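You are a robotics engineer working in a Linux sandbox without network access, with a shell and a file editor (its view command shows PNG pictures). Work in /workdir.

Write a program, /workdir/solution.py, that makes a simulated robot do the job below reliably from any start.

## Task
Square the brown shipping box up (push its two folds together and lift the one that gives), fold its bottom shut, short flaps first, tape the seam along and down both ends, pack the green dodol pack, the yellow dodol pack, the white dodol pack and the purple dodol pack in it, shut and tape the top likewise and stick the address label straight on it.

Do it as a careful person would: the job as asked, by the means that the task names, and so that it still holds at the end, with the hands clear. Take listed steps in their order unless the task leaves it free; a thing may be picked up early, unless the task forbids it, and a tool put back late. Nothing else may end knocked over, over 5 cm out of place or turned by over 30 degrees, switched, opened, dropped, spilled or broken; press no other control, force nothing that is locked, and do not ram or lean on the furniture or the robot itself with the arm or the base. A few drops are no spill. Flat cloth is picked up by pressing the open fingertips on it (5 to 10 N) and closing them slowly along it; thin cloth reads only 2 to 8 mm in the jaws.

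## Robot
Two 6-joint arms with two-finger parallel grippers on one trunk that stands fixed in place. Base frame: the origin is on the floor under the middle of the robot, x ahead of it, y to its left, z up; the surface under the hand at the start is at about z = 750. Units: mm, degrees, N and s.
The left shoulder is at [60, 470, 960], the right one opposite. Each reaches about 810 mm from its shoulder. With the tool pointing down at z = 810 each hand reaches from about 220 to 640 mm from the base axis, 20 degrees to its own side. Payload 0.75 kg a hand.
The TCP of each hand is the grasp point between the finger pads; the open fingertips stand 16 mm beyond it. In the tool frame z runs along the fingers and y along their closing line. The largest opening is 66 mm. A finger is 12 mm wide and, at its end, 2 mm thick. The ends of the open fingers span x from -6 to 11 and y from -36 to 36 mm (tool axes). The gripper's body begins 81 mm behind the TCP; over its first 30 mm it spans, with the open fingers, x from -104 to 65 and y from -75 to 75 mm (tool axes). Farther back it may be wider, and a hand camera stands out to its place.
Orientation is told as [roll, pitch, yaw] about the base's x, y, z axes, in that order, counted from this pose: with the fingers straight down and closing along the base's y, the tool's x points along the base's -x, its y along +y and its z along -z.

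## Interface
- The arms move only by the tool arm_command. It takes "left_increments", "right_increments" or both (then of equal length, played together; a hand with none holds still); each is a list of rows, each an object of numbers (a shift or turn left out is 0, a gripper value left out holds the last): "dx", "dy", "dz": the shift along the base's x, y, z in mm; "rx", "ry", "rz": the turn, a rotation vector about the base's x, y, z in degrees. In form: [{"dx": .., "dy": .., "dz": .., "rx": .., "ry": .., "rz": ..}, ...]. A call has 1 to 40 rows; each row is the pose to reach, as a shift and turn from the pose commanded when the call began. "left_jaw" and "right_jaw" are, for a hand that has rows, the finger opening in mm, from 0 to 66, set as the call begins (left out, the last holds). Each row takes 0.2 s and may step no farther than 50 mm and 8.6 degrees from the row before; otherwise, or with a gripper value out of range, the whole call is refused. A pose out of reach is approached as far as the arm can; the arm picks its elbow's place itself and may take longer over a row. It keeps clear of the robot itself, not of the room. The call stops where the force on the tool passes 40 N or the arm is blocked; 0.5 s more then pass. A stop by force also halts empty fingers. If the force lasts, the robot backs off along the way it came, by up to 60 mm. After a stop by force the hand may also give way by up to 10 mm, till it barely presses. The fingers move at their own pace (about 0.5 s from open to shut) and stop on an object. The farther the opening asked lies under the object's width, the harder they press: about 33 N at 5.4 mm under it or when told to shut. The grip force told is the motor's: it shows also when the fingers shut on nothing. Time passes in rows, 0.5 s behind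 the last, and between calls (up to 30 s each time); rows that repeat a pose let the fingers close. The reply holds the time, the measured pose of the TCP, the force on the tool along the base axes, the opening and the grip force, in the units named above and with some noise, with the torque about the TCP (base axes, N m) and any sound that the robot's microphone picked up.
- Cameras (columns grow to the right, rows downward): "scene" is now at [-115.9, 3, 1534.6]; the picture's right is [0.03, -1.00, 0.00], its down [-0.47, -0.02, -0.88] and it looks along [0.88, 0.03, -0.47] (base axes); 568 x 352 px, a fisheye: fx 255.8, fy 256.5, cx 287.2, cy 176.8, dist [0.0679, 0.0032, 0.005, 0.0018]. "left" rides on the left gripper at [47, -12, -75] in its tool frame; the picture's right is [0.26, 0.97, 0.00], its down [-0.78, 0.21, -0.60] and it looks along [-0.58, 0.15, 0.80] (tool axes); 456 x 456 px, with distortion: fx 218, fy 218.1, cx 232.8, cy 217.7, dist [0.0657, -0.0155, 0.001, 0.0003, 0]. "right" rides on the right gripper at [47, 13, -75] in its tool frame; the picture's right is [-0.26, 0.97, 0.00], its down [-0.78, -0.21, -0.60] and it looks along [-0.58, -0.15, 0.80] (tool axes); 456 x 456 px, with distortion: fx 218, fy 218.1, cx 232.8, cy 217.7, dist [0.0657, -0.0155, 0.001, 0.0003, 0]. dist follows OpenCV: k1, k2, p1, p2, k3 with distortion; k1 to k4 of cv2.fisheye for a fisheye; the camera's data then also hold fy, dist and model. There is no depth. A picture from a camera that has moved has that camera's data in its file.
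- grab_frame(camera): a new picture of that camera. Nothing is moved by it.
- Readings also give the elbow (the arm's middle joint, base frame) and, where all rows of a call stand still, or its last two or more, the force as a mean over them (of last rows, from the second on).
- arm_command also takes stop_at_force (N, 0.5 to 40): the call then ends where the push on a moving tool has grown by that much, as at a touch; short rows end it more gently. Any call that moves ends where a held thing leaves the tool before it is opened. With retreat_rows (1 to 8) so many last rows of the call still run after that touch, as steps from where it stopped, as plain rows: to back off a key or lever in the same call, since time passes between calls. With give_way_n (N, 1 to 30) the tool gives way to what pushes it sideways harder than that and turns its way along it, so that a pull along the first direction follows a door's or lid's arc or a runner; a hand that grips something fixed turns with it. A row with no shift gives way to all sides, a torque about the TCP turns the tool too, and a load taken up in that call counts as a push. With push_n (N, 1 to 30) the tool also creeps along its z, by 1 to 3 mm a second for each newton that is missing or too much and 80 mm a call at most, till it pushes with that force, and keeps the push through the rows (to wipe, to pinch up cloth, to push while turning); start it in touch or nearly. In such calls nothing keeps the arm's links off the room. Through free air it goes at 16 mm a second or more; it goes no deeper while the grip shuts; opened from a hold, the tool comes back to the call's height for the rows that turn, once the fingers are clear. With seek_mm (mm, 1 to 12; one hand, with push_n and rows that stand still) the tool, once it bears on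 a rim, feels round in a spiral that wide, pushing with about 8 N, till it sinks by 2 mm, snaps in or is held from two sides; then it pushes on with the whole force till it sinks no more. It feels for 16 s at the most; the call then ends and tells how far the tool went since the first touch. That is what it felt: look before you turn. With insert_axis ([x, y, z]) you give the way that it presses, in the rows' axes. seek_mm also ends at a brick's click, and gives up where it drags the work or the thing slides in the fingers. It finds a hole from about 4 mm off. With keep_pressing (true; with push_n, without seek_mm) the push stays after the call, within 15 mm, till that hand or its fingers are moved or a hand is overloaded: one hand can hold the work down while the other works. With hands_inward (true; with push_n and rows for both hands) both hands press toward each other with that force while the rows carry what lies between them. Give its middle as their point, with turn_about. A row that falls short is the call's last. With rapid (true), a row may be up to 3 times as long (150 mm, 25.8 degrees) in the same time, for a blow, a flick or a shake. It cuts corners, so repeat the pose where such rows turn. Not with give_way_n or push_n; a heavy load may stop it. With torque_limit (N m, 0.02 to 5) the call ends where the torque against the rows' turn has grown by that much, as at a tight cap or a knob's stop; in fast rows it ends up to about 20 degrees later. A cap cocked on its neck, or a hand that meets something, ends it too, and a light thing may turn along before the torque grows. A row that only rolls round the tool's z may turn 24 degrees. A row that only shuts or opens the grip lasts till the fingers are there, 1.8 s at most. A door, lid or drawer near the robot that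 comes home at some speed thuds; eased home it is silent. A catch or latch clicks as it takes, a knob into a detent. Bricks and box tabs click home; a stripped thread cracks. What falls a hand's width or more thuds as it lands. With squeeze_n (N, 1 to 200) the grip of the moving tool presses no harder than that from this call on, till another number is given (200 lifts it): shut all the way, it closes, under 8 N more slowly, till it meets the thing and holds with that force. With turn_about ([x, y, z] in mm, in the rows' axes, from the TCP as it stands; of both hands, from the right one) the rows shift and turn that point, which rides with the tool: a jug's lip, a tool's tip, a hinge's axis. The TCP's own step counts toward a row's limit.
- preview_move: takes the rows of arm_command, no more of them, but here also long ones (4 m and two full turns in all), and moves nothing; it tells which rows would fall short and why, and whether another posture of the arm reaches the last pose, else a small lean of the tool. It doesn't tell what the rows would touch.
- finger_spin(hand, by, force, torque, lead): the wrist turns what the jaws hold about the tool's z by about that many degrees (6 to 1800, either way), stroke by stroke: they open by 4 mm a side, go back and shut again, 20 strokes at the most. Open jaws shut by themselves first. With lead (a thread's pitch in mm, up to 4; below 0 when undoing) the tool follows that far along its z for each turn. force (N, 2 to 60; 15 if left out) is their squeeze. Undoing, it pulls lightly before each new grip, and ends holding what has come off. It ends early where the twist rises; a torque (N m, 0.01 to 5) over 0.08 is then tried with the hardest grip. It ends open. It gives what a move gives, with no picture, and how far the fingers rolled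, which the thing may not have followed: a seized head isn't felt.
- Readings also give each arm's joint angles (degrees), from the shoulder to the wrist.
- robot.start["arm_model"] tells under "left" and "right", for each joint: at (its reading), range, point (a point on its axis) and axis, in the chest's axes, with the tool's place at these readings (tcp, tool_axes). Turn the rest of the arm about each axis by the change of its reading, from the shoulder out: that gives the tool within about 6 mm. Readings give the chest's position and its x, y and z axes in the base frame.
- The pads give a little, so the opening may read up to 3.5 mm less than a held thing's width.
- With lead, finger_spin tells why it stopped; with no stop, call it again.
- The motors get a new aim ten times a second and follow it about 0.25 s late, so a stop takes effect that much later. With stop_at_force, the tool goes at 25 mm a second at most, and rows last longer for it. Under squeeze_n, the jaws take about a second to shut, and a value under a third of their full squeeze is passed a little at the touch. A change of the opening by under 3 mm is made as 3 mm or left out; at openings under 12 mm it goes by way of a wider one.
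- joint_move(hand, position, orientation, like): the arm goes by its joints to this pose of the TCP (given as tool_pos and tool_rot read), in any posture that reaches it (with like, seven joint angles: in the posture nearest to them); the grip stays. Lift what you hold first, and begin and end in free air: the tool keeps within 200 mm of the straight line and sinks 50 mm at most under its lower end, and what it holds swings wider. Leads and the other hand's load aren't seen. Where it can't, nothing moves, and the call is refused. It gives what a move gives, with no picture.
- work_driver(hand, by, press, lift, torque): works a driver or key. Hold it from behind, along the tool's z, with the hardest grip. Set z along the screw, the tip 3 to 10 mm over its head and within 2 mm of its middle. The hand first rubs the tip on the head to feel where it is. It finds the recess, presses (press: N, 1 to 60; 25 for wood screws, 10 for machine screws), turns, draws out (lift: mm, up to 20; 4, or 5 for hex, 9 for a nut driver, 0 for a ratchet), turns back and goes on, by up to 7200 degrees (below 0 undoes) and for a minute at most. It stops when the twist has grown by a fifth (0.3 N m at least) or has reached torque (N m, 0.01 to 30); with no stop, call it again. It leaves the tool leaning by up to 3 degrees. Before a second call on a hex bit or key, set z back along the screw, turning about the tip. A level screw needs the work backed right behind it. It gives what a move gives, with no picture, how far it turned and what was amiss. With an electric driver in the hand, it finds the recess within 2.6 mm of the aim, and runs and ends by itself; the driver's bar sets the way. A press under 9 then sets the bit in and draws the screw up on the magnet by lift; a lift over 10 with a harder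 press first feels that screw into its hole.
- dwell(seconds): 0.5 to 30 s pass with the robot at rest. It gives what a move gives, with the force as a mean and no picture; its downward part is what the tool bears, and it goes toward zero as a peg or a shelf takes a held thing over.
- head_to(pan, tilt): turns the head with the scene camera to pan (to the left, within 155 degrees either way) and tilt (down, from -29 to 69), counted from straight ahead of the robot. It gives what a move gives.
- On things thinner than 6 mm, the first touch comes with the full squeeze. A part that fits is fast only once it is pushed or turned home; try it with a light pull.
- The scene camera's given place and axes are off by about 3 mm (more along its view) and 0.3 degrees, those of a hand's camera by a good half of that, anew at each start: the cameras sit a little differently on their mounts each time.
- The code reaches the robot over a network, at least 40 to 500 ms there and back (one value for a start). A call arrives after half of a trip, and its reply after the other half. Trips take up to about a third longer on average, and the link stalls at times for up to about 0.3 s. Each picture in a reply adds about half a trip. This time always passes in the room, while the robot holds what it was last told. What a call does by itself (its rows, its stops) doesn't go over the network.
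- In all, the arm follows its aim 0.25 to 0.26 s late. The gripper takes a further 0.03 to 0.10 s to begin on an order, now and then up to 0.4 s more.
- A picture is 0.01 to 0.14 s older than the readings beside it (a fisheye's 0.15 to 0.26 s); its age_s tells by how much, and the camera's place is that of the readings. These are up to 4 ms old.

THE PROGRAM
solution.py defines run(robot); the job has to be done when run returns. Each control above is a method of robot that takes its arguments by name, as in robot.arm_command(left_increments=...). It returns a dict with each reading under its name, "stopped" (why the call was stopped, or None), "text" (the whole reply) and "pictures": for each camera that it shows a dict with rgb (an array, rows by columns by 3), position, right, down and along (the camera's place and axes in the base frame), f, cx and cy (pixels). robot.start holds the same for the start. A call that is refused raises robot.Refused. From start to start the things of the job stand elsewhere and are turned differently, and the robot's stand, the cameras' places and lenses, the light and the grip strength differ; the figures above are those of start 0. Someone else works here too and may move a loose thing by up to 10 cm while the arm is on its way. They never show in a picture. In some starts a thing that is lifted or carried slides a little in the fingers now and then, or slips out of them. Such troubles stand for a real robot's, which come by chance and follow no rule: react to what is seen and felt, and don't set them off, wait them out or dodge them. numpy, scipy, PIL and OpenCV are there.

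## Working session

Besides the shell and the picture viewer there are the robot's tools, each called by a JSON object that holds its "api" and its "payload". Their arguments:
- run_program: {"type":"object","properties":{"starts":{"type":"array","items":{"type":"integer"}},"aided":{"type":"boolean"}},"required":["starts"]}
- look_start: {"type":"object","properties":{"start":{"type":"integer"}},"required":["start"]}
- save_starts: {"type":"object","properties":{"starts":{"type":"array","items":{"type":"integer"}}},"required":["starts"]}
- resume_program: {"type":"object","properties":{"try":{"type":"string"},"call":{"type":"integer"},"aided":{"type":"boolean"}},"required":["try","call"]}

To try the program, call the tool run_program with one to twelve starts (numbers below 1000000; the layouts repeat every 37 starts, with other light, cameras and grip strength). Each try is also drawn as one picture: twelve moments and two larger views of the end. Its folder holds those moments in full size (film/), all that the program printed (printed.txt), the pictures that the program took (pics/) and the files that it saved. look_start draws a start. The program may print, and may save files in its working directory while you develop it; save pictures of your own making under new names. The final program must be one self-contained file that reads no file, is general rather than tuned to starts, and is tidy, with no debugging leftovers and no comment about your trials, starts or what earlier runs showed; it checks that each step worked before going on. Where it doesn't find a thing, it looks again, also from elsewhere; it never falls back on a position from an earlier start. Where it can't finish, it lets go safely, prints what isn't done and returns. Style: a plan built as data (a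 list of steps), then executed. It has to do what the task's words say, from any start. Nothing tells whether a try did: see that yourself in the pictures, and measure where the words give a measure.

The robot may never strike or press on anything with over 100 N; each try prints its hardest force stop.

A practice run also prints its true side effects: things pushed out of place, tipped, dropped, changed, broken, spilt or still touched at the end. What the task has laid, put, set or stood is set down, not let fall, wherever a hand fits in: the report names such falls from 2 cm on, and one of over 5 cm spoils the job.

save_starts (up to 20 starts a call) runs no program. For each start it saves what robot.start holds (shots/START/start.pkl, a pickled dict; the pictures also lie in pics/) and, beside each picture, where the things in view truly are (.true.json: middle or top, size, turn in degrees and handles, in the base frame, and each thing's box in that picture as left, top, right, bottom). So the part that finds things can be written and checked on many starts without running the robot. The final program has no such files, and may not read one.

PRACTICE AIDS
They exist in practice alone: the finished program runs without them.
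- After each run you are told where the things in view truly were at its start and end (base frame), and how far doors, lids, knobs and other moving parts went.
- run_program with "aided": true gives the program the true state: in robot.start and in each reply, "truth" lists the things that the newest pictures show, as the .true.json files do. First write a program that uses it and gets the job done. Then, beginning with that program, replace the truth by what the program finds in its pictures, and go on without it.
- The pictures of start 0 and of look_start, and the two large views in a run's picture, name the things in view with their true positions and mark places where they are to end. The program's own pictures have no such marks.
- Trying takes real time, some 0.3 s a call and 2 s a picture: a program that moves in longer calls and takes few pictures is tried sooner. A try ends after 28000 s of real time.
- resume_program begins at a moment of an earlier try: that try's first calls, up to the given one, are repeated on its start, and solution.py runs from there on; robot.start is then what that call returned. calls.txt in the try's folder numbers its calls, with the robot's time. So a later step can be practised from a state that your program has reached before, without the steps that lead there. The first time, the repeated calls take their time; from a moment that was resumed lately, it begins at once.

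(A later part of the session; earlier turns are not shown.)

```bash
cd /workdir; cat prog/40_view.py
```

```text
# ---------------------------------------------------------------- pictures

BENCH_RGB = vec(95, 135, 168)
# Hue, its tolerance, and the ranges of saturation and brightness, once the bench's blue is made BENCH_RGB.
COLOURS = {"bench": (-127, 35, (0.2, 9), (25, 999)), "card": (60, 28, (0.1, 0.85), (35, 999)),
           "tape": (58, 18, (0.3, 9), (20, 999)), "red": (26, 18, (0.35, 9), (25, 999)),
           "green": (148, 40, (0.25, 9), (25, 999)), "yellow": (86, 17, (0.26, 9), (45, 999)),
           "purple": (-56, 35, (0.25, 9), (25, 999)), "white": (0, 999, (-9, 0.26), (135, 999)),
           "slate": (0, 999, (-9, 0.27), (-99, 128)), "black": (0, 999, (-9, 0.3), (-99, 85))}


def between(values, low, high, soft):
    return np.clip(np.minimum(values - low, high - values) / soft + 0.5, 0, 1)


def sample(image, pixels):
    """The image's values between its pixels."""
    flat = np.clip(pixels, -9, 9999).reshape(-1, 2).astype(np.float32)
    grid = np.resize(flat, (len(flat) // 1000 + 1, 1000, 2))
    values = cv2.remap(image, grid[..., 0], grid[..., 1], cv2.INTER_LINEAR, borderMode=cv2.BORDER_REPLICATE)
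    return values.reshape((-1,) + image.shape[2:])[:len(flat)].reshape(pixels.shape[:-1] + image.shape[2:])


class View:
    """A picture with the lens and the pose (camera to base) it was taken with."""

    def __init__(self, picture, gains=np.ones(3)):
        axes = np.column_stack([picture["right"], picture["down"], picture["along"]])
        self.T = pose(Rotation.from_matrix(axes).as_matrix(), picture["position"])
        self.f, self.c = vec(picture["f"], picture["fy"]), vec(picture["cx"], picture["cy"])
        self.dist, self.fisheye = np.asarray(picture["dist"], float), picture["model"] == "fisheye"
        rgb = cv2.GaussianBlur(np.asarray(picture["rgb"], np.float32), (0, 0), 0.6)
        blue = rgb[(rgb[..., 2] > 1.35 * rgb[..., 0]) & (rgb[..., 1] > 1.15 * rgb[..., 0]) & (rgb[..., 2] > 60)]
        self.gains = BENCH_RGB / np.median(blue, 0) if len(blue) > 6000 else gains
        self.rgb = rgb * self.gains.astype(np.float32)
        # What is overexposed has no colour of its own.
        burnt = np.clip((rgb.min(-1, keepdims=True) - 215) / 30, 0, 1)
        r, g, b = np.moveaxis(self.rgb * (1 - burnt) + 255 * burnt, -1, 0)
        self.brightness = (r + g + b) / 3
        self.hue = np.degrees(np.arctan2((r + g) / 2 - b, r - g))
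        self.saturation = np.hypot((r + g) / 2 - b, r - g) / (self.brightness + 15)
        self.hidden = np.zeros(r.shape, np.float32)
        self.maps = {}

    @property
    def eye(self):
        return self.T[:3, 3]

    def likeness(self, colour):
        """For each pixel, from 0 to 1: does it have this colour?"""
        if colour not in self.maps:
            hue, tolerance, saturation, brightness = COLOURS[colour]
            self.maps[colour] = (between(wrap(self.hue - hue), -tolerance, tolerance, 12)
                                 * between(self.saturation, *saturation, 0.12)
                                 * between(self.brightness, *brightness, 30))
        return self.maps[colour]

    def project(self, points):
        """Where points show; far outside the picture if they are behind the camera."""
        x, y, z = np.moveaxis(apply(inv(self.T), points), -1, 0)
        k = self.dist
        if self.fisheye:
            r = np.hypot(x, y) + 1e-9
            t = np.arctan2(r, z)
            s = t * (1 + k[0] * t ** 2 + k[1] * t ** 4 + k[2] * t ** 6 + k[3] * t ** 8) / r
            u, v = x * s, y * s
        else:
            x, y = x / np.maximum(z, 1e-3), y / np.maximum(z, 1e-3)
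            r2 = np.minimum(x * x + y * y, 3.0)
            s = 1 + k[0] * r2 + k[1] * r2 ** 2 + k[4] * r2 ** 3
            u = x * s + 2 * k[2] * x * y + k[3] * (r2 + 2 * x * x)
            v = y * s + k[2] * (r2 + 2 * y * y) + 2 * k[3] * x * y
        return np.stack([u, v], -1) * self.f + self.c

    def rays(self, pixels):
        """Unit directions, in the base frame, that these pixels look along."""
        K = np.array([[self.f[0], 0, self.c[0]], [0, self.f[1], self.c[1]], [0, 0, 1]])
        undistort = cv2.fisheye.undistortPoints if self.fisheye else cv2.undistortPoints
        xy = undistort(np.reshape(pixels, (-1, 1, 2)).astype(float), K, self.dist).reshape(-1, 2)
        d = np.c_[xy, np.ones(len(xy))] @ self.T[:3, :3].T
        return d / np.linalg.norm(d, axis=1, keepdims=True)

    def shows(self, pixels, border=3):
        """Whether these pixels are in the picture and free of the robot."""
        size = np.array(self.hidden.shape[::-1])
        return ((pixels >= border) & (pixels < size - 1 - border)).all(-1) & (sample(self.hidden, pixels) < 0.5)

    def covered(self, solids):
        """A coarse mask of the part of the picture that these solids cover."""
        rows, columns = self.hidden.shape
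        grid = np.stack(np.meshgrid(np.arange(1.5, columns, 4), np.arange(1.5, rows, 4)), -1)
        mask = np.isfinite(solids.hits(self.eye, self.rays(grid))).any(1).reshape(grid.shape[:2])
        return cv2.resize(mask.astype(np.float32), (columns, rows), interpolation=cv2.INTER_LINEAR)


def camera_pose(arm, eye, target, roll):
    """The tool pose whose camera stands at `eye` and has `target` in the part of its picture free of the fingers."""
    z = unit(target - eye)
    y = unit(cross(z, cross(unit(target - arm.shoulder + 150 * UP), z) + 0.3 * cross(UP, z)))
    R = np.column_stack([cross(y, z), y, z]) @ rot(UP, roll) @ rot(X, -20)
    return pose(R, eye) @ inv(CAMERA_IN_TOOL[arm.hand])


# ---------------------------------------------------------------- finding known shapes in pictures

def search(view, solids, middle, radius, yaws, known):
    """Level poses near `middle` in which a thing explains the picture's colours, with their scores, the best first.

    `known` masks what other things cover.
    """
    points = solids.points(40)
    height, size = points[:, 2].mean(), np.linalg.norm(points - UP * points[:, 2].mean(), axis=1).max()
    pitch = max(2.5, size / 32, radius / 140)

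    def grid(half):
        steps = np.arange(-math.ceil(half / pitch), math.ceil(half / pitch) + 1) * pitch
        return np.stack(np.meshgrid(middle[0] + steps, middle[1] + steps, BENCH_Z + height, indexing="ij"), -1)[:, :, 0]

    plane, patch = grid(radius + 1.5 * size), grid(1.5 * size)
    pixels = view.project(plane)
    free = view.shows(pixels) * (1 - sample(known, pixels))
    colours = [colour for colour in dict.fromkeys(solids.colours) if colour in COLOURS]
    maps = {c: ((sample(view.likeness(c), pixels) - 0.35) * free).astype(np.float32) for c in colours + ["bench"]}
    scores = []
    for yaw in yaws:
        depth = solids.at(level(*middle[:2], BENCH_Z, yaw)).hits(view.eye, (patch - view.eye).reshape(-1, 3))
        seen = np.where(np.isfinite(depth.min(1)), np.array(solids.colours)[depth.argmin(1)], "")
        seen = seen.reshape(patch.shape[:2])
        inside = (seen != "").astype(np.float32)
        ring = cv2.dilate(inside, np.ones((7, 7))) - inside
        inside, ring = inside / inside.sum(), ring / ring.sum()
        scores.append(cv2.filter2D(maps["bench"], -1, 0.4 * ring - inside) + sum(
            cv2.filter2D(maps[c], -1, inside * (seen == c) - 0.6 * ring / len(colours)) for c in colours))
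    score, turn = np.max(scores, 0), np.argmax(scores, 0)
    allowed = (np.linalg.norm(plane[..., :2] - middle[:2], axis=-1) <= radius) & (np.abs(plane[..., 0] - 490) < 270)
    found = []
    while allowed.any() and len(found) < 5:
        best = np.unravel_index(np.argmax(np.where(allowed, score, -9)), score.shape)
        found.append((score[best], level(*plane[best][:2], BENCH_Z, yaws[turn[best]])))
        allowed &= np.linalg.norm(plane - plane[best], axis=-1) > size
    return found


def edge_samples(solids, view):
    """Places along all edges, a few pixels apart: which solid, where on it, and the way the edge runs."""
    index, local, run = [], [], []
    for i, size in enumerate(solids.sizes):
        pitch = max(2.0, norm(solids.middles[i] - view.eye) / view.f[0] * (2.0 if view.fisheye else 6.0))
        lines = [(axis, np.insert(signs, axis, 0.0)) for axis in range(3)
                 for signs in itertools.product((-1.0, 1.0), repeat=2)]
        if solids.rounds[i]:
            eye = (view.eye - solids.middles[i]) @ solids.axes[i]
            grazing = [atan(eye[1], eye[0]) + s * acos(size[0] / math.hypot(eye[0], eye[1])) for s in (-1, 1)]
            lines = [(2, vec(cos(a), sin(a), 0)) for a in grazing]
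            a = np.linspace(0, 2 * math.pi, math.ceil(2 * math.pi * size[0] / pitch), endpoint=False)
            for end in (-1, 1):
                local.append(np.c_[np.cos(a), np.sin(a), np.full(len(a), end)])
                run.append(np.c_[-np.sin(a), np.cos(a), 0 * a])
        for axis, centre in lines:
            count = int(2 * size[axis] / pitch)
            local.append(centre + np.outer((np.arange(count) + 0.5) / max(count, 1) * 2 - 1, np.eye(3)[axis]))
            run.append(np.tile(np.eye(3)[axis], (count, 1)))
        index += [i] * (sum(map(len, local)) - len(index))
    return np.array(index), np.concatenate(local), np.einsum("nij,nj->ni", solids.axes[index], np.concatenate(run))


def outline(view, solids, others):
    """The edge samples at which the picture should change colour, their outward normals and both colours."""
    index, local, run = edge_samples(solids, view)
    points = solids.place(index, local)
    pixels = view.project(points)
    normals = (view.project(points + run) - pixels) @ ((0, -1), (1, 0))
    normals /= np.linalg.norm(normals, axis=1, keepdims=True) + 1e-9
    keep = view.shows(pixels + 3 * normals) & view.shows(pixels - 3 * normals)
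    index, local, points, pixels, normals = (a[keep] for a in (index, local, points, pixels, normals))
    if not len(index):
        return index, local, pixels, normals, index, index
    scene = solids + others
    names = np.array(scene.colours + ["other"])
    depth = scene.hits(view.eye, view.rays(pixels + normals * vec(-2.5, -0.2, 0, 0.2, 2.5)[:, None, None]))
    depth = np.c_[depth, np.full(len(depth), 1e6)].reshape(5, len(index), -1)
    first = names[depth.argmin(-1)]
    own = np.array(solids.colours)[index]
    keep = ((first[0] == first[1]) & (first[3] == first[4]) & ((first[1] == own) != (first[3] == own))
            & (depth[2].min(-1) > np.linalg.norm(points - view.eye, axis=1) - 3))
    flipped = first[3] == own
    normals[flipped] *= -1
    return tuple(a[keep] for a in (index, local, pixels, normals, own, np.where(flipped, first[1], first[3])))


def match_edges(view, pixels, normals, inner, outer, reach):
    """How far along each normal the expected change of colour lies, and how clear it is (0 where there is none)."""
    steps = np.arange(-reach - 3, reach + 3.1, 0.5)
    lines = pixels[:, None] + normals[:, None] * steps[:, None]
    rgb = sample(view.rgb, lines)
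    slope = np.linalg.norm(rgb[:, 2:] - rgb[:, :-2], axis=-1)[:, 4:-4]
    inside, outside = np.zeros(lines.shape[:2]), np.zeros(lines.shape[:2])
    for own, beyond in set(zip(inner, outer)):
        if own in COLOURS and beyond != "robot":
            rows = (inner == own) & (outer == beyond)
            inside[rows] = sample(view.likeness(own), lines[rows])
            outside[rows] = sample(view.likeness(beyond), lines[rows]) if beyond in COLOURS else 0.5 - inside[rows] / 2
            if beyond == "bench":
                inside[rows] = np.maximum(inside[rows], 0.4 - outside[rows])
    fit = (inside[:, :-12] + inside[:, 2:-10]) * (outside[:, 10:-2] + outside[:, 12:]) / 4 * view.shows(lines[:, 6:-6])
    before, at, after = slope[:, :-2], slope[:, 1:-1], slope[:, 2:]
    clarity = fit * (at >= before) * (at > after) * at / (at + 12) * (at > 5)
    rows, best = np.arange(len(pixels)), (clarity * (1 - 0.4 * np.abs(steps[6:-6]) / reach)).argmax(1)
    peak = (before - after)[rows, best] / np.minimum((before - 2 * at + after)[rows, best], -1e-6) / 4
    return steps[6:-6][best] + np.clip(peak, -0.25, 0.25), clarity[rows, best]


def fit_edges(views, model, guess, spread, others, reaches=(6, 3, 1.5), cameras=None, first=None):
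    """Fits the numbers of `model` to the pictures; `cameras` may set the views' poses from them too.

    Gives the numbers and, for each view, how many edge samples it should show and how many of them fit.
    """
    numbers, spread = np.array(guess if first is None else first, float), np.array(spread, float)

    def build(numbers):
        if cameras:
            cameras(numbers)
        return model(numbers)

    for reach in reaches:
        solids, matches = build(numbers), []
        for view in views:
            index, local, pixels, normals, inner, outer = outline(view, solids, others)
            shift, clarity = match_edges(view, pixels, normals, inner, outer, reach)
            telling = np.isin(inner, list(COLOURS)) & np.isin(outer, list(COLOURS))
            matches.append((view, index, local, pixels + normals * shift[:, None], normals, clarity, telling))

        def misses(numbers):
            solids = build(numbers)
            return [((view.project(solids.place(index, local)) - target) * normals).sum(1)
                    for view, index, local, target, normals, _, _ in matches]

        clarity = np.concatenate([match[5] for match in matches])
        miss = np.concatenate(misses(numbers))
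        slopes = np.array([np.concatenate(misses(numbers + 0.05 * e)) - miss for e in np.eye(len(numbers))]).T / 0.05
        change = np.zeros(len(numbers))
        for scale in np.geomspace(reach, max(0.4, reach / 4), 6):
            weights = 4 * clarity * (clarity > 0.08) / (1 + ((miss + slopes @ change) / scale) ** 2) ** 1.5
            change = -np.linalg.solve(slopes.T * weights @ slopes + np.diag(spread ** -2.0),
                                      slopes.T @ (weights * miss) + (numbers - guess) / spread ** 2)
        numbers = numbers + change
    return numbers, np.array([(match[6].sum(), ((np.abs(miss) < 1) & (match[5] > 0.08) & match[6]).sum())
                              for match, miss in zip(matches, misses(numbers))])


def slid(T, numbers):
    """A pose turned about the upright and shifted on the bench."""
    return pose(rot(UP, numbers[2]) @ T[:3, :3], T[:3, 3] + (numbers[0], numbers[1], 0))


def locate(views, solids, middle, radius, yaws, things, room):
    """How well and where a thing shows in the first view, refined in all of them; (0, None) if it does not show."""
    view, found = views[0], [(0.0, None)]
    known, rough = view.covered(things), []
    for score, T in search(view, solids, middle, radius, yaws, known):
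        rough += search(view, solids, T[:3, 3], 25, yaw_of(T) + np.arange(-12, 13, 3), known)[:1] if score > 0.2 else []
    for score, T in rough:
        numbers, counts = fit_edges(views, lambda p: solids.at(slid(T, p)), np.zeros(3), (10, 10, 10), things + room,
                                    (4, 2, 1.5) if view.fisheye else (9, 4, 2))
        expected, fitting = counts.sum(0)
        if score > 0.35 and fitting >= max(12, 0.45 * expected):
            found.append((score + fitting / expected, slid(T, numbers)))
    return max(found, key=lambda pair: pair[0])
```

```bash
cd /workdir; cat prog/50_world.py
```

```text
# ---------------------------------------------------------------- what the robot knows of the bench

BENCH_MIDDLE, BENCH_RADIUS, BENCH_DEPTH = vec(490, -150, BENCH_Z), 560.0, 460.0
MAP_PITCH = 3.0
BENCH_MAP = np.stack(np.meshgrid(np.arange(180, 740, MAP_PITCH), np.arange(-750, 500, MAP_PITCH), BENCH_Z,
                                 indexing="ij"), -1)[:, :, 0]
HEAD = {"pan": -12, "tilt": 52}
YAWS = dict({colour: np.arange(0, 180, 15) for colour in PACK_COLOURS},
            feeder=np.arange(-60, 61, 12), gun=np.arange(-180, 180, 12))


class World(Body):
    """The robot with its cameras, and where it last saw the things."""

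    def __init__(self, robot):
        super().__init__(robot)
        start = {camera: View(picture) for camera, picture in robot.start["pictures"].items()}
        self.gains = {camera: view.gains for camera, view in start.items()}
        self.in_tool = {hand: inv(self[hand].read_T) @ start[hand].T for hand in SIDE}
        self.head_mount = np.eye(4)
        self.box, self.places, self.shapes = None, {}, dict(SHAPES)
        self.near_edge, self.bare, self.walls, self.station = None, None, STAND, None

    @property
    def room(self):
        return self.walls + BENCH

    @property
    def bounds(self):
        """The room for work in which the fingertips may touch the bench."""
        return self.walls + BENCH.grown(-12)

    def look(self, camera):
        view = View(self.robot.grab_frame(camera=camera)["pictures"][camera], self.gains[camera])
        self.gains[camera], view.camera, view.given = view.gains, camera, view.T
        if camera in SIDE:
            view.read_q = self[camera].solve_reading(view.given @ inv(self.in_tool[camera]), self[camera].read_q)
        self.place_camera(view)
        view.hidden = (view.covered(self["left"].solids() + self["right"].solids()) > 0.1).astype(np.float32)
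        return view

    def place_camera(self, view):
        if view.camera in SIDE:
            arm = self[view.camera]
            view.T = arm.tool(view.read_q + arm.offsets) @ self.in_tool[arm.hand] @ arm.mount
        else:
            view.T = view.given @ self.head_mount

    def things(self, *but):
        """The solids of all things that stand on the bench, but for the named ones."""
        solids = self.box.solids() if self.box and "box" not in but else NOTHING
        for name, place in self.places.items():
            if name not in but + (self["left"].holds, self["right"].holds):
                solids = solids + self.shapes[name].at(place)
        return solids

    def go_to(self, hand, goal):
        self.travel(hand, goal, self.things() + self.room)

    def rest(self, *hands):
        for hand in hands:
            if np.abs(self[hand].aim_q - REST).max() > 5:
                self.go_to(hand, REST)

    def viewpoint(self, hand, target, distance):
        """The nearest posture from which a hand's camera looks down on a point."""
        arm, found = self[hand], []
        home, obstacles = arm.shoulder - target, self.things() + self.room + self[OTHER[hand]].solids()
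        for tilt, aside, roll in itertools.product((25, 40, 55), (0, -50, 50), (0, 60, -60, 120, -120, 180)):
            eye = target + lean(atan(home[1], home[0]) + aside, 180 - tilt) * distance
            for q in arm.postures(camera_pose(arm, eye, target, roll)):
                if joint_margin(q) > 6 and arm.clearance([q], arm.points(), obstacles) > 26:
                    found.append((tilt + np.abs(q - arm.q).sum() / 8, q))
        if not found:
            raise Failed(f"the {hand} camera cannot get a view of {target.round()}")
        return min(found, key=lambda pair: pair[0])[1]

    def viewings(self, near, views):
        """The given pictures; then one with the free arms out of the way; then one from a hand."""
        yield views or [self.look("scene")]
        free = [hand for hand in SIDE if not self[hand].push.any()]
        self.rest(*free)
        yield [self.look("scene")]
        for hand in sorted(free, key=lambda h: norm(self[h].shoulder - near))[:1]:
            self.go_to(hand, self.viewpoint(hand, near, 380))
            yield [self.look(hand)]

    def seek(self, name, guesses, views):
        """Finds a thing near its last place, else anywhere. A guess is a shape, its last place and likely yaws.

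        Gives the number of the guess that fits best, the place and the pictures that show it.
        """
        last = [BENCH_MIDDLE if place is None else place[:3, 3] for _, place, _ in guesses]
        radii = [BENCH_RADIUS if guesses[0][1] is None else 130.0]
        for views in self.viewings(last[0], views):
            for radius in radii:
                found = [locate(views, shape, middle, radius, yaws, self.things(name), self.room)
                         for (shape, _, yaws), middle in zip(guesses, last)]
                best = int(np.argmax([score for score, _ in found]))
                if found[best][0]:
                    return best, found[best][1], views
            radii = sorted({radii[0], BENCH_RADIUS})
        raise Failed(f"cannot find the {name}")

    def find(self, name, *views):
        self.places[name] = self.seek(name, [(self.shapes[name], self.places.get(name), YAWS[name])], views)[1]
        return self.places[name]

    def find_box(self, *views, like=()):
        """Finds the box as it was last, or like one of the given ones, and measures its loose creases."""
        boxes = list(like) or [self.box]
        guesses = [(box.shape(), box.place, yaw_of(box.place) + np.arange(-45, 46, 9)) for box in boxes]
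        best, place, views = self.seek("box", guesses, views)
        box = boxes[best]

        def shaped(numbers):
            return box.but(place=slid(place, numbers), square=numbers[3], flaps=numbers[4:])

        loose = np.r_[box.stance != "upright" and box.square > 5 and box.flaps.min() < 70,
                      (box.flaps < 70) & (box.stance != "lying")]
        numbers, _ = fit_edges(views, lambda p: shaped(p).solids(), np.r_[0, 0, 0, box.square, box.flaps],
                               np.r_[10, 10, 5, 0.01 + loose * vec(5, 8, 8, 8, 8)], self.things("box") + self.room,
                               (6, 4, 2, 1.5))
        self.box = shaped(numbers)
        return self.box

    def find_in_hand(self, hand, *views):
        """Measures how a held thing has slid and pivoted between the fingers."""
        arm = self[hand]
        numbers, counts = fit_edges(views, lambda p: arm.held.at(arm.T @ small_move(p)), np.zeros(6),
                                    (1.5, 8, 1.5, 5, 1, 5), self.things() + self.room, (16, 8, 4, 2))
        expected, fitting = counts.sum(0)
        if fitting < max(10, 0.3 * expected):
            raise Failed(f"cannot see how the {arm.holds} lies in the hand")
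        arm.hold(arm.holds, small_move(numbers) @ arm.in_hand)

    def approach(self, hand, paths, opening=None, but="box"):
        """Takes a hand to the start of the best path, unless it is near there; gives the path and whether it moved."""
        arm = self[hand]
        points = hand_points(arm.opening if opening is None else opening)
        found = arm.best_path(paths, points, self.things(but) + self.bounds)
        if not found:
            raise Failed(f"the {hand} hand has no room or no reach at the {but}")
        path, q = found
        if opening is not None and abs(arm.opening - opening) > 2:
            self.grip(hand, opening)
        far = gap(arm.aim, arm.tool(q))[0] > 18 or np.abs(q - arm.aim_q).max() > 25
        if far:
            self.go_to(hand, q)
        return path, far

    def reach(self, name, paths_for, openings):
        """Approaches a thing with one or both hands and looks again from there, till it stays where it was."""
        for looks in range(5):
            found = {hand: self.approach(hand, paths_for(hand), opening, name) for hand, opening in openings.items()}
            if looks and not any(far for _, far in found.values()):
                return {hand: path for hand, (path, _) in found.items()}
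            views = [self.look(hand) for hand in openings]
            if name == "box":
                self.find_box(self.look("scene"), *views)
            else:
                self.find(name, *views)
        raise Failed(f"cannot keep track of the {name}")

    def find_bench(self, view):
        """Maps where the bench is bare, or bears one of the known things, and finds its near edge."""
        known = cv2.dilate(view.covered(self.things()), np.ones((5, 5)))
        blue, known = (sample(image, view.project(BENCH_MAP)) > 0.5 for image in (view.likeness("bench"), known))
        if blue.mean() < 0.1:
            raise Failed("cannot see the bench")
        x, y = BENCH_MAP[..., 0], BENCH_MAP[..., 1]
        self.near_edge, left_edge = x[blue.mean(1) > 0.25].min(), y[:, blue.mean(0) > 0.2].max()
        bare = cv2.medianBlur(np.uint8(blue | known), 5) * (x > self.near_edge) * (y < left_edge)
        self.bare = cv2.distanceTransform(bare, cv2.DIST_L2, 5) * MAP_PITCH
        self.walls = STAND + block("wall", (self.near_edge + BENCH_DEPTH, -1500, 700), (1200, 900, 1100))

    def bare_round(self, points):
        """How far round each point the bench is free of unknown things."""
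        return sample(self.bare, (points - BENCH_MAP[0, 0])[..., 1::-1] / MAP_PITCH)


def survey(world):
    """Takes the arms out of the way and finds all things."""
    world.call("head_to", **HEAD)
    for hand in SIDE:
        world.swing(hand, world[hand].q)
        world.travel(hand, REST, world.room + block("unknown", (220, -900, 700), (800, 600, 840)))
    view = world.look("scene")
    world.find_bench(view)
    box = Box("lying", None, square=2.0)
    world.box = box.but(place=world.seek("box", [(box.shape(), None, np.arange(-135, -44, 9))], [view])[1])
    for name in ("feeder", "gun", "green", "purple", "yellow", "white"):
        world.find(name, view)


def calibration_postures(world, arm, count):
    """Postures as unlike each other as can be from which a hand's camera sees the flat box."""
    rng, found, target = np.random.default_rng(1), [], world.box.place[:3, 3]
    obstacles, points = world.things() + world.room, hand_points(WIDE_OPEN)
    for _ in range(1500):
        eye = rng.uniform((200, -120, 950), (600, 420, 1200)) * (1, SIDE[arm.hand], 1)
        if 290 < norm(eye - target) < 600 and unit(eye - target)[2] > 0.5:
            found += [q for q in arm.postures(camera_pose(arm, eye, target, rng.uniform(-180, 180)))[:1]
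                      if joint_margin(q) > 8 and q[4] > 20 and abs(q[3]) < 110
                      and arm.clearance([q], points, obstacles) > 55]
    chosen = found[:1]
    while 0 < len(chosen) < count:
        chosen.append(max(found, key=lambda q: min(norm((q - c) * (2, 2, 2, 1, 1.5, 0.5)) for c in chosen)))
    return sorted(chosen, key=lambda q: q[5])


def fit_calibration(world, views):
    """Fits the arms' errors, the cameras' mounts and the things' places to the outlines in all pictures."""
    shapes = [world.box.shape()] + [world.shapes[name] for name in world.places]
    places = [world.box.place] + list(world.places.values())
    arm_spread = [1, 1, 1, 1.5, 1.5, 1.5] + [2.5] * 3 + [0.17, 0.17, 0.17, 1.7, 1.7, 3.5]
    spread = np.r_[0.3, 0.3, 0.3, 3, 3, 6, arm_spread * 2, [10, 10, 2] * len(places)]

    def cameras(numbers):
        world.head_mount = small_move(numbers[:6])
        for arm, own in zip(world.arms.values(), numbers[6:36].reshape(2, -1)):
            arm.adjust(own[:6], own[6:9], small_move(own[9:]))
        for view in views:
            world.place_camera(view)

    def moved(numbers):
        return [slid(place, own) for place, own in zip(places, numbers[36:].reshape(-1, 3))]

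    def model(numbers):
        return sum((shape.at(place) for shape, place in zip(shapes, moved(numbers))), NOTHING)

    numbers, _ = fit_edges(views, lambda p: shapes[0].at(moved(p)[0]), np.zeros(39), spread[:39],
                           world.things("box") + BENCH, (40, 20, 10, 5), cameras)
    numbers, counts = fit_edges(views, model, np.zeros(len(spread)), spread, BENCH, (6, 3, 1.5), cameras,
                                np.r_[numbers, np.tile(numbers[36:], len(places) - 1)])
    world.box.place, *others = moved(numbers)
    world.places = dict(zip(world.places, others))
    return counts[:, 1] / np.maximum(counts[:, 0], 1)


def calibrate(world):
    """Measures how far the arms and cameras truly lie from their readings."""
    world.rest(*SIDE)
    views = [world.look("scene")]
    world.find_box(*views)
    for hand in SIDE:
        for q in calibration_postures(world, world[hand], 8):
            world.go_to(hand, q)
            views.append(world.look(hand))
        world.rest(hand)
    views.append(world.look("scene"))
    fits = fit_calibration(world, views)
    if np.sort(fits)[2] < 0.5 or min(fits[0], fits[-1]) < 0.6:
        raise Failed("the pictures of the flat box do not agree")
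    world.find_bench(views[-1])
```

```bash
cd /workdir; cat prog/60_paths.py
```

```text
# ---------------------------------------------------------------- the hands' paths
# Where there is a choice, a list of paths is given.

def sliding(box, goal):
    """Two fingertips press on the box and draw it over the bench."""
    spot = vec(-120, 0, 10) if box.stance == "lying" else vec(0, -20, box.lid[2, 3] - BENCH_Z)
    push = 3 * unit(apply(goal, spot) - apply(box.place, spot) + 1e-6) - 11 * UP
    paths = []
    for turn in (0, 90, 180, 270):
        hold = touching(rot(UP, turn) @ TOOL_DOWN, spot, TIP)
        start, end = box.place @ hold, goal @ hold
        paths.append(dict(come=[raised(start, 45), raised(start, 6)], press=[(start, push * UP)],
                          draw=[(blend(start, end, 0.1), push), (end, push)], leave=[end, raised(end, 45)]))
    return paths


def squaring(box, shift, hand):
    """The hands push the two folds together and lift them, well past square, as the creases spring back.

    Meanwhile the box goes to the left by `shift`.
    """
    def path(turn, flatter):
        def at(angle, tip, squeeze, share=1.0, lift=0.0):
            half = (LENGTH * cos(tip) + WIDTH * cos(angle - tip)) / 2
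            left, right = vec(-half, 0, 4.5 + LENGTH * sin(tip)), vec(half, 0, 6 + WIDTH * sin(angle - tip))
            slack = (unit(right - left) if squeeze >= 0 else X) * (min(angle / 23, 3) - squeeze)
            if hand == "left":
                tilt = np.interp(angle, (0, 70, 112, 140), (30, 45, 45, 35 + flatter))
                T = touching(tool_axes(lean(turn, tilt), -lean(turn, 90)), left - slack, (3, -3, 12))
            else:
                tilt = np.interp(angle, (0, 70, 112, 140), (10, -3, -3, 25)) + flatter
                T = touching(tool_axes(lean(180, tilt), -Y), right + slack, (12, 0, 12))
            return box.place @ shifted(T, (-share * shift, 0, lift))

        start = box.square
        return dict(come=[at(start, 0, -12, 0, 60), at(start, 0, -12, 0, 15)],
                    grip=[at(start, 0, -12, 0), at(start, 0, 8, 0)],
                    lift=[at(start + t * (112 - start), 25 * t, 8, t) for t in np.linspace(0, 1, 13)[1:]],
                    overbend=[at(124, 38, 8), at(136, 50, 8)],
                    ease=[at(124, 38, 8), at(112, 25, 8), at(100, 12, 4), at(92, 4, 0)],
                    leave=[at(92, 2, -20), at(92, 2, -25, lift=60)])

    return [path(turn, flatter) for turn in ((0, -15, 15) if hand == "left" else (0,)) for flatter in (0, 12)]


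def standing_up(box, goal):
    """The upper bottom flap of the lying box is pinched, and the box swung up to stand on its top flaps."""
    half = HALF_HEIGHT[0] + FLAP

    def carried(pitch, share, lift):
        height = half * sin(pitch) + (WIDTH / 2 + BOARD) * cos(pitch) + lift
        return raised(blend(box.place, goal, share), height) @ pose(rot(X, -pitch))

    paths = []
    for slant, side in itertools.product((24, 10, 35), (1, -1)):
        hold = pose(tool_axes(lean(90 + slant, 90), side * UP),
                    (WIDTH / 2 * cos(box.square), 22 - half, WIDTH / 2 * sin(box.square) + BOARD / 2))
        grasp, end = box.middle @ inv(pose(box.frame[:3, :3])) @ hold, carried(90, 1, 0) @ hold
        paths.append(dict(come=[shifted(grasp, -55 * box.place[:3, 1])], grasp=[grasp], lift=[raised(grasp, 30)],
                          carry=[carried(90 * t, t, 30) @ hold for t in np.linspace(0, 1, 8)[1:]], put=[end],
                          leave=[raised(end, 55)]))
    return paths


def on_flap(wall, angle, radius, sideways=0.0):
    """In the lid's frame: a point on the outside of an upper flap, and the direction that pushes the flap shut."""
    out = OUTWARD[wall]
    hinge = out * (WIDTH, LENGTH)[wall % 2] / 2 + UP * (HALF_HEIGHT[wall] - HALF_HEIGHT[0] - BOARD)
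    face = out * cos(angle) + UP * sin(angle)
    return hinge + radius * (UP * cos(angle) - out * sin(angle)) + BOARD * face + sideways * (X, Y)[wall % 2], -face


def turning(box, goal):
    """A long flap of the standing box is pinched, and the box lifted a little and set down anew."""
    paths = []
    for wall, slant, side, half_turn in itertools.product((RIGHT, LEFT), (0, 20, -20), (1, -1), (0, 180)):
        point, inward = on_flap(wall, box.flaps[wall], FLAP - 16)
        down = cross(X, inward) * np.sign(cross(inward, X)[2])
        grasp = box.lid @ pose(tool_axes(down * cos(slant) + X * sin(slant), side * inward), point + inward * BOARD / 2)
        hold, end = inv(box.place) @ grasp, goal @ pose(rot(UP, half_turn))
        if abs(wrap(yaw_of(end) - yaw_of(box.place))) < 120:
            paths.append(dict(come=[raised(grasp, 60)], grasp=[grasp], lift=[raised(grasp, 20)],
                              carry=[raised(blend(box.place, end, t) @ hold, 20) for t in (0.25, 0.5, 0.75, 1)],
                              put=[end @ hold], leave=[raised(end @ hold, 55)]))
    return paths


def folding(box, wall, angle, radius, tilt, force=0.0, off=0.0, sideways=0.0, camera_out=True):
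    """Fingertips side by side push on a flap, leaning toward the box's middle by `tilt`."""
    point, inward = on_flap(wall, angle, radius, sideways)
    R = tool_axes(-OUTWARD[wall] * sin(tilt) - UP * cos(tilt), cross(OUTWARD[wall], UP) * (1 if camera_out else -1))
    return box.lid @ touching(R, point - inward * (off + 7.5 * abs(R[:, 0] @ inward)), TIP), box.lid[:3, :3] @ inward * force


def overbending(box, hand):
    """A short flap of the empty box is bent far in, so that it stays level afterwards."""
    wall = NEAR if hand == "left" else FAR

    def at(angle, force=0.0, off=0.0):
        tilt = np.interp(angle, (0, 70, 90, 130, 152), (50, 30, 25, 15, 10 if hand == "left" else 4))
        return folding(box, wall, angle, np.interp(angle, (0, 70, 150), (55, 54, 56)), tilt, force, off,
                       camera_out=hand == "left")

    start = min(box.flaps[wall], 70) - 5
    return [dict(come=[raised(at(start, off=25)[0], 50), at(start, off=25)],
                 fold=[at(a, a / 45) for a in np.linspace(start, 153, 12)],
                 leave=[at(130, off=3), at(110, off=6), at(85, off=10), raised(at(85, off=10)[0], 110)])]


def pressing(box, hand, point, tilt, turn=0.0, roll=0.0, finger=0, force=0.0, camera_out=True):
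    """Open fingertips press on the lid; `finger` is 1 to place the far one at the point, 0 for their middle."""
    s, side = SIDE[hand], 1 if camera_out else -1
    R = rot(UP, turn) @ rot(Y, roll) @ tool_axes(lean(-90 * s, tilt), side * s * X)
    return box.lid @ touching(R, point, TIP + side * vec(7.5, 34 * s * finger, 0)), -force * UP


def straddling(box, tilt=35, turn=62, roll=0, force=0.0, height=0.0):
    """The left hand with its far fingertip on the left flap; turned by 62 degrees it has one on each flap."""
    return pressing(box, "left", (-11, 31, height), tilt, turn, roll, 1, force)


def holding_seam(box):
    """The left hand holds both long flaps down, makes way for the gun, and then steadies the box behind it."""
    def behind(height, force=0.0):
        return pressing(box, "left", (45, 8, height), 50, 25, force=force)

    return dict(over=[straddling(box, height=50), straddling(box, height=10)],
                hold=[straddling(box, force=26 if box.stance == "upright" else 17)],
                leave=[straddling(box), straddling(box, height=15), pressing(box, "left", (10, 90, 40), 50, 30)],
                steady=[behind(25), behind(0), behind(0, 20)], free=[behind(0), behind(30), behind(70)])


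def shutting_long(box, hand):
    """A long flap is pushed shut. While the right hand holds its flap, the left one swings a finger over the seam."""
    wall = LEFT if hand == "left" else RIGHT
    start, packed = min(box.flaps[wall], 60), box.stance == "upright"

    def path(first_tilt, last_tilt, holding_tilt, camera_out):
        def at(angle, off=0.0):
            return folding(box, wall, angle, np.interp(angle, (35, 80), (66 if packed else 50, 55)),
                           np.interp(angle, (0, 90), (first_tilt, last_tilt)), max(angle, 0) * (off == 0) / 8.5,
                           off, np.interp(angle, (50, 90), (0 if packed else -45, -45)), camera_out)

        legs = dict(come=[raised(at(start, 25)[0], 60), at(start, 25)], fold=[at(a) for a in np.linspace(start, 90, 9)])
        if hand == "left":
            return dict(legs, swing=[straddling(box, *turned, 7) for turned in ((45, 0, 8), (40, 30, 10), (35, 60, 10))],
                        hold=holding_seam(box)["hold"])
        hold = pressing(box, hand, (-45, -38 if holding_tilt > 50 else -48, 0), holding_tilt, force=12, camera_out=camera_out)
        return dict(legs, hold=[hold], leave=[hold[0], backed(raised(hold[0], 6), 10), backed(raised(hold[0], 30), 70)])

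    options = [path(60, 45, 55, True), path(45, 45, 48, True)]
    return options + ([path(42, 38, 40, False)] if hand == "right" else [])


def shutting_short(box, hand):
    """The short flaps of the packed box: the right hand folds the far one, then holds both under its fingertips."""
    if hand == "left":
        def near(angle, force=0.0, off=0.0):
            return folding(box, NEAR, angle, 55, 48, force, off, 25, camera_out=False)

        start = min(box.flaps[NEAR], 60)
        return [dict(come=[raised(near(start, off=25)[0], 60), near(start, off=25)],
                     fold=[near(a, a / 15) for a in np.linspace(start, 100, 8)],
                     leave=[near(90, off=10), near(60, off=30), raised(near(0, off=25)[0], 60)])]

    def path(turn):
        def far(angle, radius=58, force=0.0, off=0.0):
            point, inward = on_flap(FAR, angle, radius, -50 + 33 * sin(turn))
            return (box.lid @ touching(tool_axes(-UP, lean(turn, 90)), point - inward * off, TIP + 33 * Y),
                    box.lid[:3, :3] @ inward * force)

        start = min(box.flaps[FAR], 60)
        return dict(come=[raised(far(start, off=17)[0], 60), far(start, off=17)],
                    fold=[far(a, force=a / 13) for a in np.linspace(start, 90, 8)], span=[far(90, 77, 10, -2.5)],
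                    press=[far(90, 77, 20, -11)], leave=[far(90, 77, off=7), far(90, 77, off=105)])

    return [path(turn) for turn in (0, 8, 15)]


def flaring(box, hand):
    """The long flaps are bent outward from within, to make room for the hand."""
    s = SIDE[hand]

    def path(turn):
        def at(across, height):
            R = rot(UP, turn) @ tool_axes(lean(-90 * s, 20), -s * X)
            return box.lid @ touching(R, (-45, s * (across - 20 * abs(sin(turn))), height), (0, 0, 16))

        return dict(come=[at(55, 115)], enter=[at(50, 95), at(50, 53)], bend=[at(80, 43), at(103, 29)],
                    leave=[at(70, 67), at(80, 120)])

    return [path(turn) for turn in (0, 10, -10, 20, -20)]


def flipping(box, landing, hand):
    """Two opposite corners are clasped between open fingers, and the box is rolled over about that diagonal."""
    s, corner = SIDE[hand], vec(LENGTH / 2 + BOARD, -WIDTH / 2 - BOARD, 0)
    diagonal, bearing = unit(corner), 45 - 90 * s

    def at(frame, pitch, off=0.0, force=0.0):
        inward = lean(bearing, 90)
        R = tool_axes(lean(bearing, 90 - pitch), cross(inward, UP))
        depth = WIDE_OPEN / 2 - off - 7.5 * abs(sin(pitch))
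        return frame @ touching(R, inward * depth - s * corner, TIP), frame[:3, :3] @ diagonal * s * force

    def aloft(roll, height, yaw=-50):
        return level(392, -50, height, yaw) @ pose(rot(diagonal, roll))

    start = raised(box.middle, -17)
    end = raised(Box("upright", landing).middle, 18) @ pose(rot(X, 180))
    return [dict(come=[at(raised(start, 70), pitch, 55), at(start, pitch, 55), at(start, pitch, 12)],
                 clasp=[at(start, pitch), at(start, pitch, force=9)], lift=[at(raised(start, 48), pitch, force=9)],
                 rise=[at(aloft(0, 960, -47), pitch, force=9), at(aloft(0, 1010), 0, force=9)],
                 roll=[at(aloft(roll, 1010), 0, force=9) for roll in range(15, 181, 15)],
                 lower=[at(raised(blend(aloft(180, end[2, 3]), end, 0.5), 100), -40, force=9),
                        at(raised(end, 20), -45, force=9)],
                 put=[at(raised(end, -4), -45, force=9)],
                 leave=[at(end, -45), at(end, -45, 50), at(raised(end, 120), -45, 60)]) for pitch in (45, 55, 30)]


# The gun's handle is gripped with the hand leaning toward the roll, so that the handle's end bears on the hand.
GUN_GRASP = pose(tool_axes(lean(0, 36), -Y), (-52, -18, 25))


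def taking_gun(place):
    return [dict(come=[raised(T, 75)], grasp=[T], lift=[raised(T, 25), raised(T, 75)])
            for askew in (0, 5, -5, 10, -10) for T in [place @ pose(rot(UP, askew) @ GUN_GRASP[:3, :3], GUN_GRASP[:3, 3])]]


def putting_gun(place, in_hand):
    return [dict(come=[raised(T, 75)], lower=[raised(T, 25)], put=[raised(T, -3)], leave=[raised(T, 75)])
            for turn in (0, 5, -5, 10, -10) for T in [slid(place, (0, 0, turn)) @ inv(in_hand)]]


def taping(box, gun):
    """The roller goes up the far wall, along the seam and down the near wall; `gun` is its pose in the hand."""
    end, radius = LENGTH / 2 + BOARD, 10.0

    def at(x, z, tilt, push=(0, 0), y=0):
        R = rot(Y, -tilt) @ np.column_stack([-UP, X, -Y])
        return box.lid @ touching(R, (x, y, z), ROLLER) @ inv(gun), box.lid[:3, :3] @ vec(push[0], 0, push[1])

    wall, low = end + radius, -44 if box.stance == "upright" else -52
    return dict(come=[at(150, 40, 0, y=-130), at(150, -20, 0), at(145, low, 0)],
                up=[at(wall + 6, low, 0), at(wall, low, 0), at(wall, low, 0, (-3, 0)), at(wall, low, 0, (-3, 0)),
                    at(wall, -10, 0, (-3, 0)), at(wall, -2, 0, (-2, 0)), at(125, 8, 0), at(122, 20, 0), at(103, 20, 0)],
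                begin=[at(103, radius, 0), at(103, radius, 0, (0, -8)), at(103, radius, 0, (0, -8)),
                       at(35, radius, 10, (0, -8))],
                along=[at(-40, radius, 36, (0, -9)), at(-80, radius, 46, (0, -9))],
                down=[at(-end, radius, 52, (0, -9))]
                + [at(-end - radius * sin(a), radius * cos(a), 55, (force * sin(a), -force * cos(a)))
                   for a, force in ((30, 6), (60, 4), (90, 3))]
                + [at(-wall, -8, 57, (3.5, 0)), at(-wall, -56, 57, (3.5, 0))],
                cut=[at(-wall, -56, 45, (3, 0)), at(-wall - 2, -56, 35, (3, 0)), at(-150, -56, 35)],
                leave=[at(-160, 20, 20, y=-30), at(-160, 60, 20, y=-160)])


def pack_grasp(tilt, ahead):
    """The tool in the frame of a pack that it grips across its width."""
    return pose(tool_axes(lean(0, tilt), Y), (ahead, 0, 30))


def taking_pack(place, grasp):
    return [dict(come=[backed(T, 70)], grasp=[T], lift=[raised(T, 12), backed(raised(T, 25), 40)])
            for half_turn in (0, 180) for T in [place @ pose(rot(UP, half_turn)) @ grasp]]


def putting_pack(place, grasp):
    return [dict(come=[backed(raised(T, 25), 40)], enter=[raised(T, 12)], put=[raised(T, -2)], leave=[backed(T, 70)])
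            for half_turn in (0, 180) for T in [place @ pose(rot(UP, half_turn)) @ grasp]]


# Where the packs go in the box: along the seam, the layer, and how the hand leans and grips for that place.
SLOTS = dict(zip(PACK_COLOURS, ((58, 0, 25, -15), (-35, 0, 10, 15), (58, 1, 25, -15), (-35, 1, 10, 15))))


def slot_place(box, name):
    return box.middle @ pose(None, (SLOTS[name][0], 0, SLOTS[name][1] * PACK_SIZE[2] - HALF_HEIGHT[1] + 1.5))


def packing(box, name, grasp):
    """A held pack is lowered into its place between the flaps."""
    end = slot_place(box, name) @ grasp
    over = box.lid @ pose(tool_axes(lean(0, 25), Y), (-35, 0, 130))
    way = [blend(over, end, 0.5)] if SLOTS[name][0] > 0 else [raised(end, box.lid[2, 3] + 60 - end[2, 3])]
    return [dict(come=[over], enter=way + [backed(end, 12)], put=[raised(end, -2)],
                 leave=[backed(end, 12)] + way + [over])]


LABEL_SPOT = pose(None, (0, 36, 0))


def label_grasp(slant, side):
    """The tool in the frame of the label that it pinches by its near end."""
    return touching(tool_axes(lean(slant, 90), side * UP), (-33, 0, 0), TIP)


def pitched(T, point, pitch):
    """A tool pose pointed down by `pitch` more, with its fingertips at `point`."""
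    return touching(rot(cross(UP, T[:3, 2]), pitch) @ T[:3, :3], point, TIP)


def taking_label(feeder, grasp):
    """The label is pinched where it stands out from the feeder, and peeled off."""
    T = feeder @ LABEL_ON_FEEDER @ grasp
    tip, ahead = apply(T, TIP), T[:3, 2]
    return dict(come=[pitched(T, tip - 52 * ahead + 18 * UP, 20)], grasp=[pitched(T, tip, 20)],
                peel=[pitched(T, tip + 25 * UP, 10), pitched(T, tip - 22 * ahead + 90 * UP, 10)])


def laying_label(box, grasp):
    """The label is laid on the lid, its far end first."""
    T = box.lid @ LABEL_SPOT @ grasp
    tip, ahead = apply(T, TIP), T[:3, 2]

    def at(forward, height, pitch=27):
        return pitched(T, tip + forward * ahead + height * UP, pitch)

    return dict(come=[at(15, 95, 30), at(15, 60, 30)], lay=[at(15, 44, 30), at(7, 28, 28), at(2, 14), at(0, 5)],
                ease=[at(0, 9)], leave=[at(-22, 9)], away=[at(-65, 45)])


def dabbing(box, spots):
    """Two fingertips press the label down at these places along it."""
    def path(R):
        def at(x, height, force=0.0):
            return box.lid @ LABEL_SPOT @ touching(R, (x, 0, height), TIP), -force * UP

        return dict(come=[at(spots[0], 60)], press=[at(spots[0], 10), at(spots[0], 0), at(spots[0], 0, 8)],
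                    dab=[place for x in spots for place in (at(x, 10), at(x, 0), at(x, 0, 8), at(x, 0, 8), at(x, 10))],
                    leave=[at(spots[-1], 60)])

    return [path(tool_axes(lean(bearing, tilt), side * lean(bearing + 90, 90)))
            for tilt, bearing in ((0, 0), (20, 90), (20, -90), (35, 90), (35, -90)) for side in (1, -1)]
```

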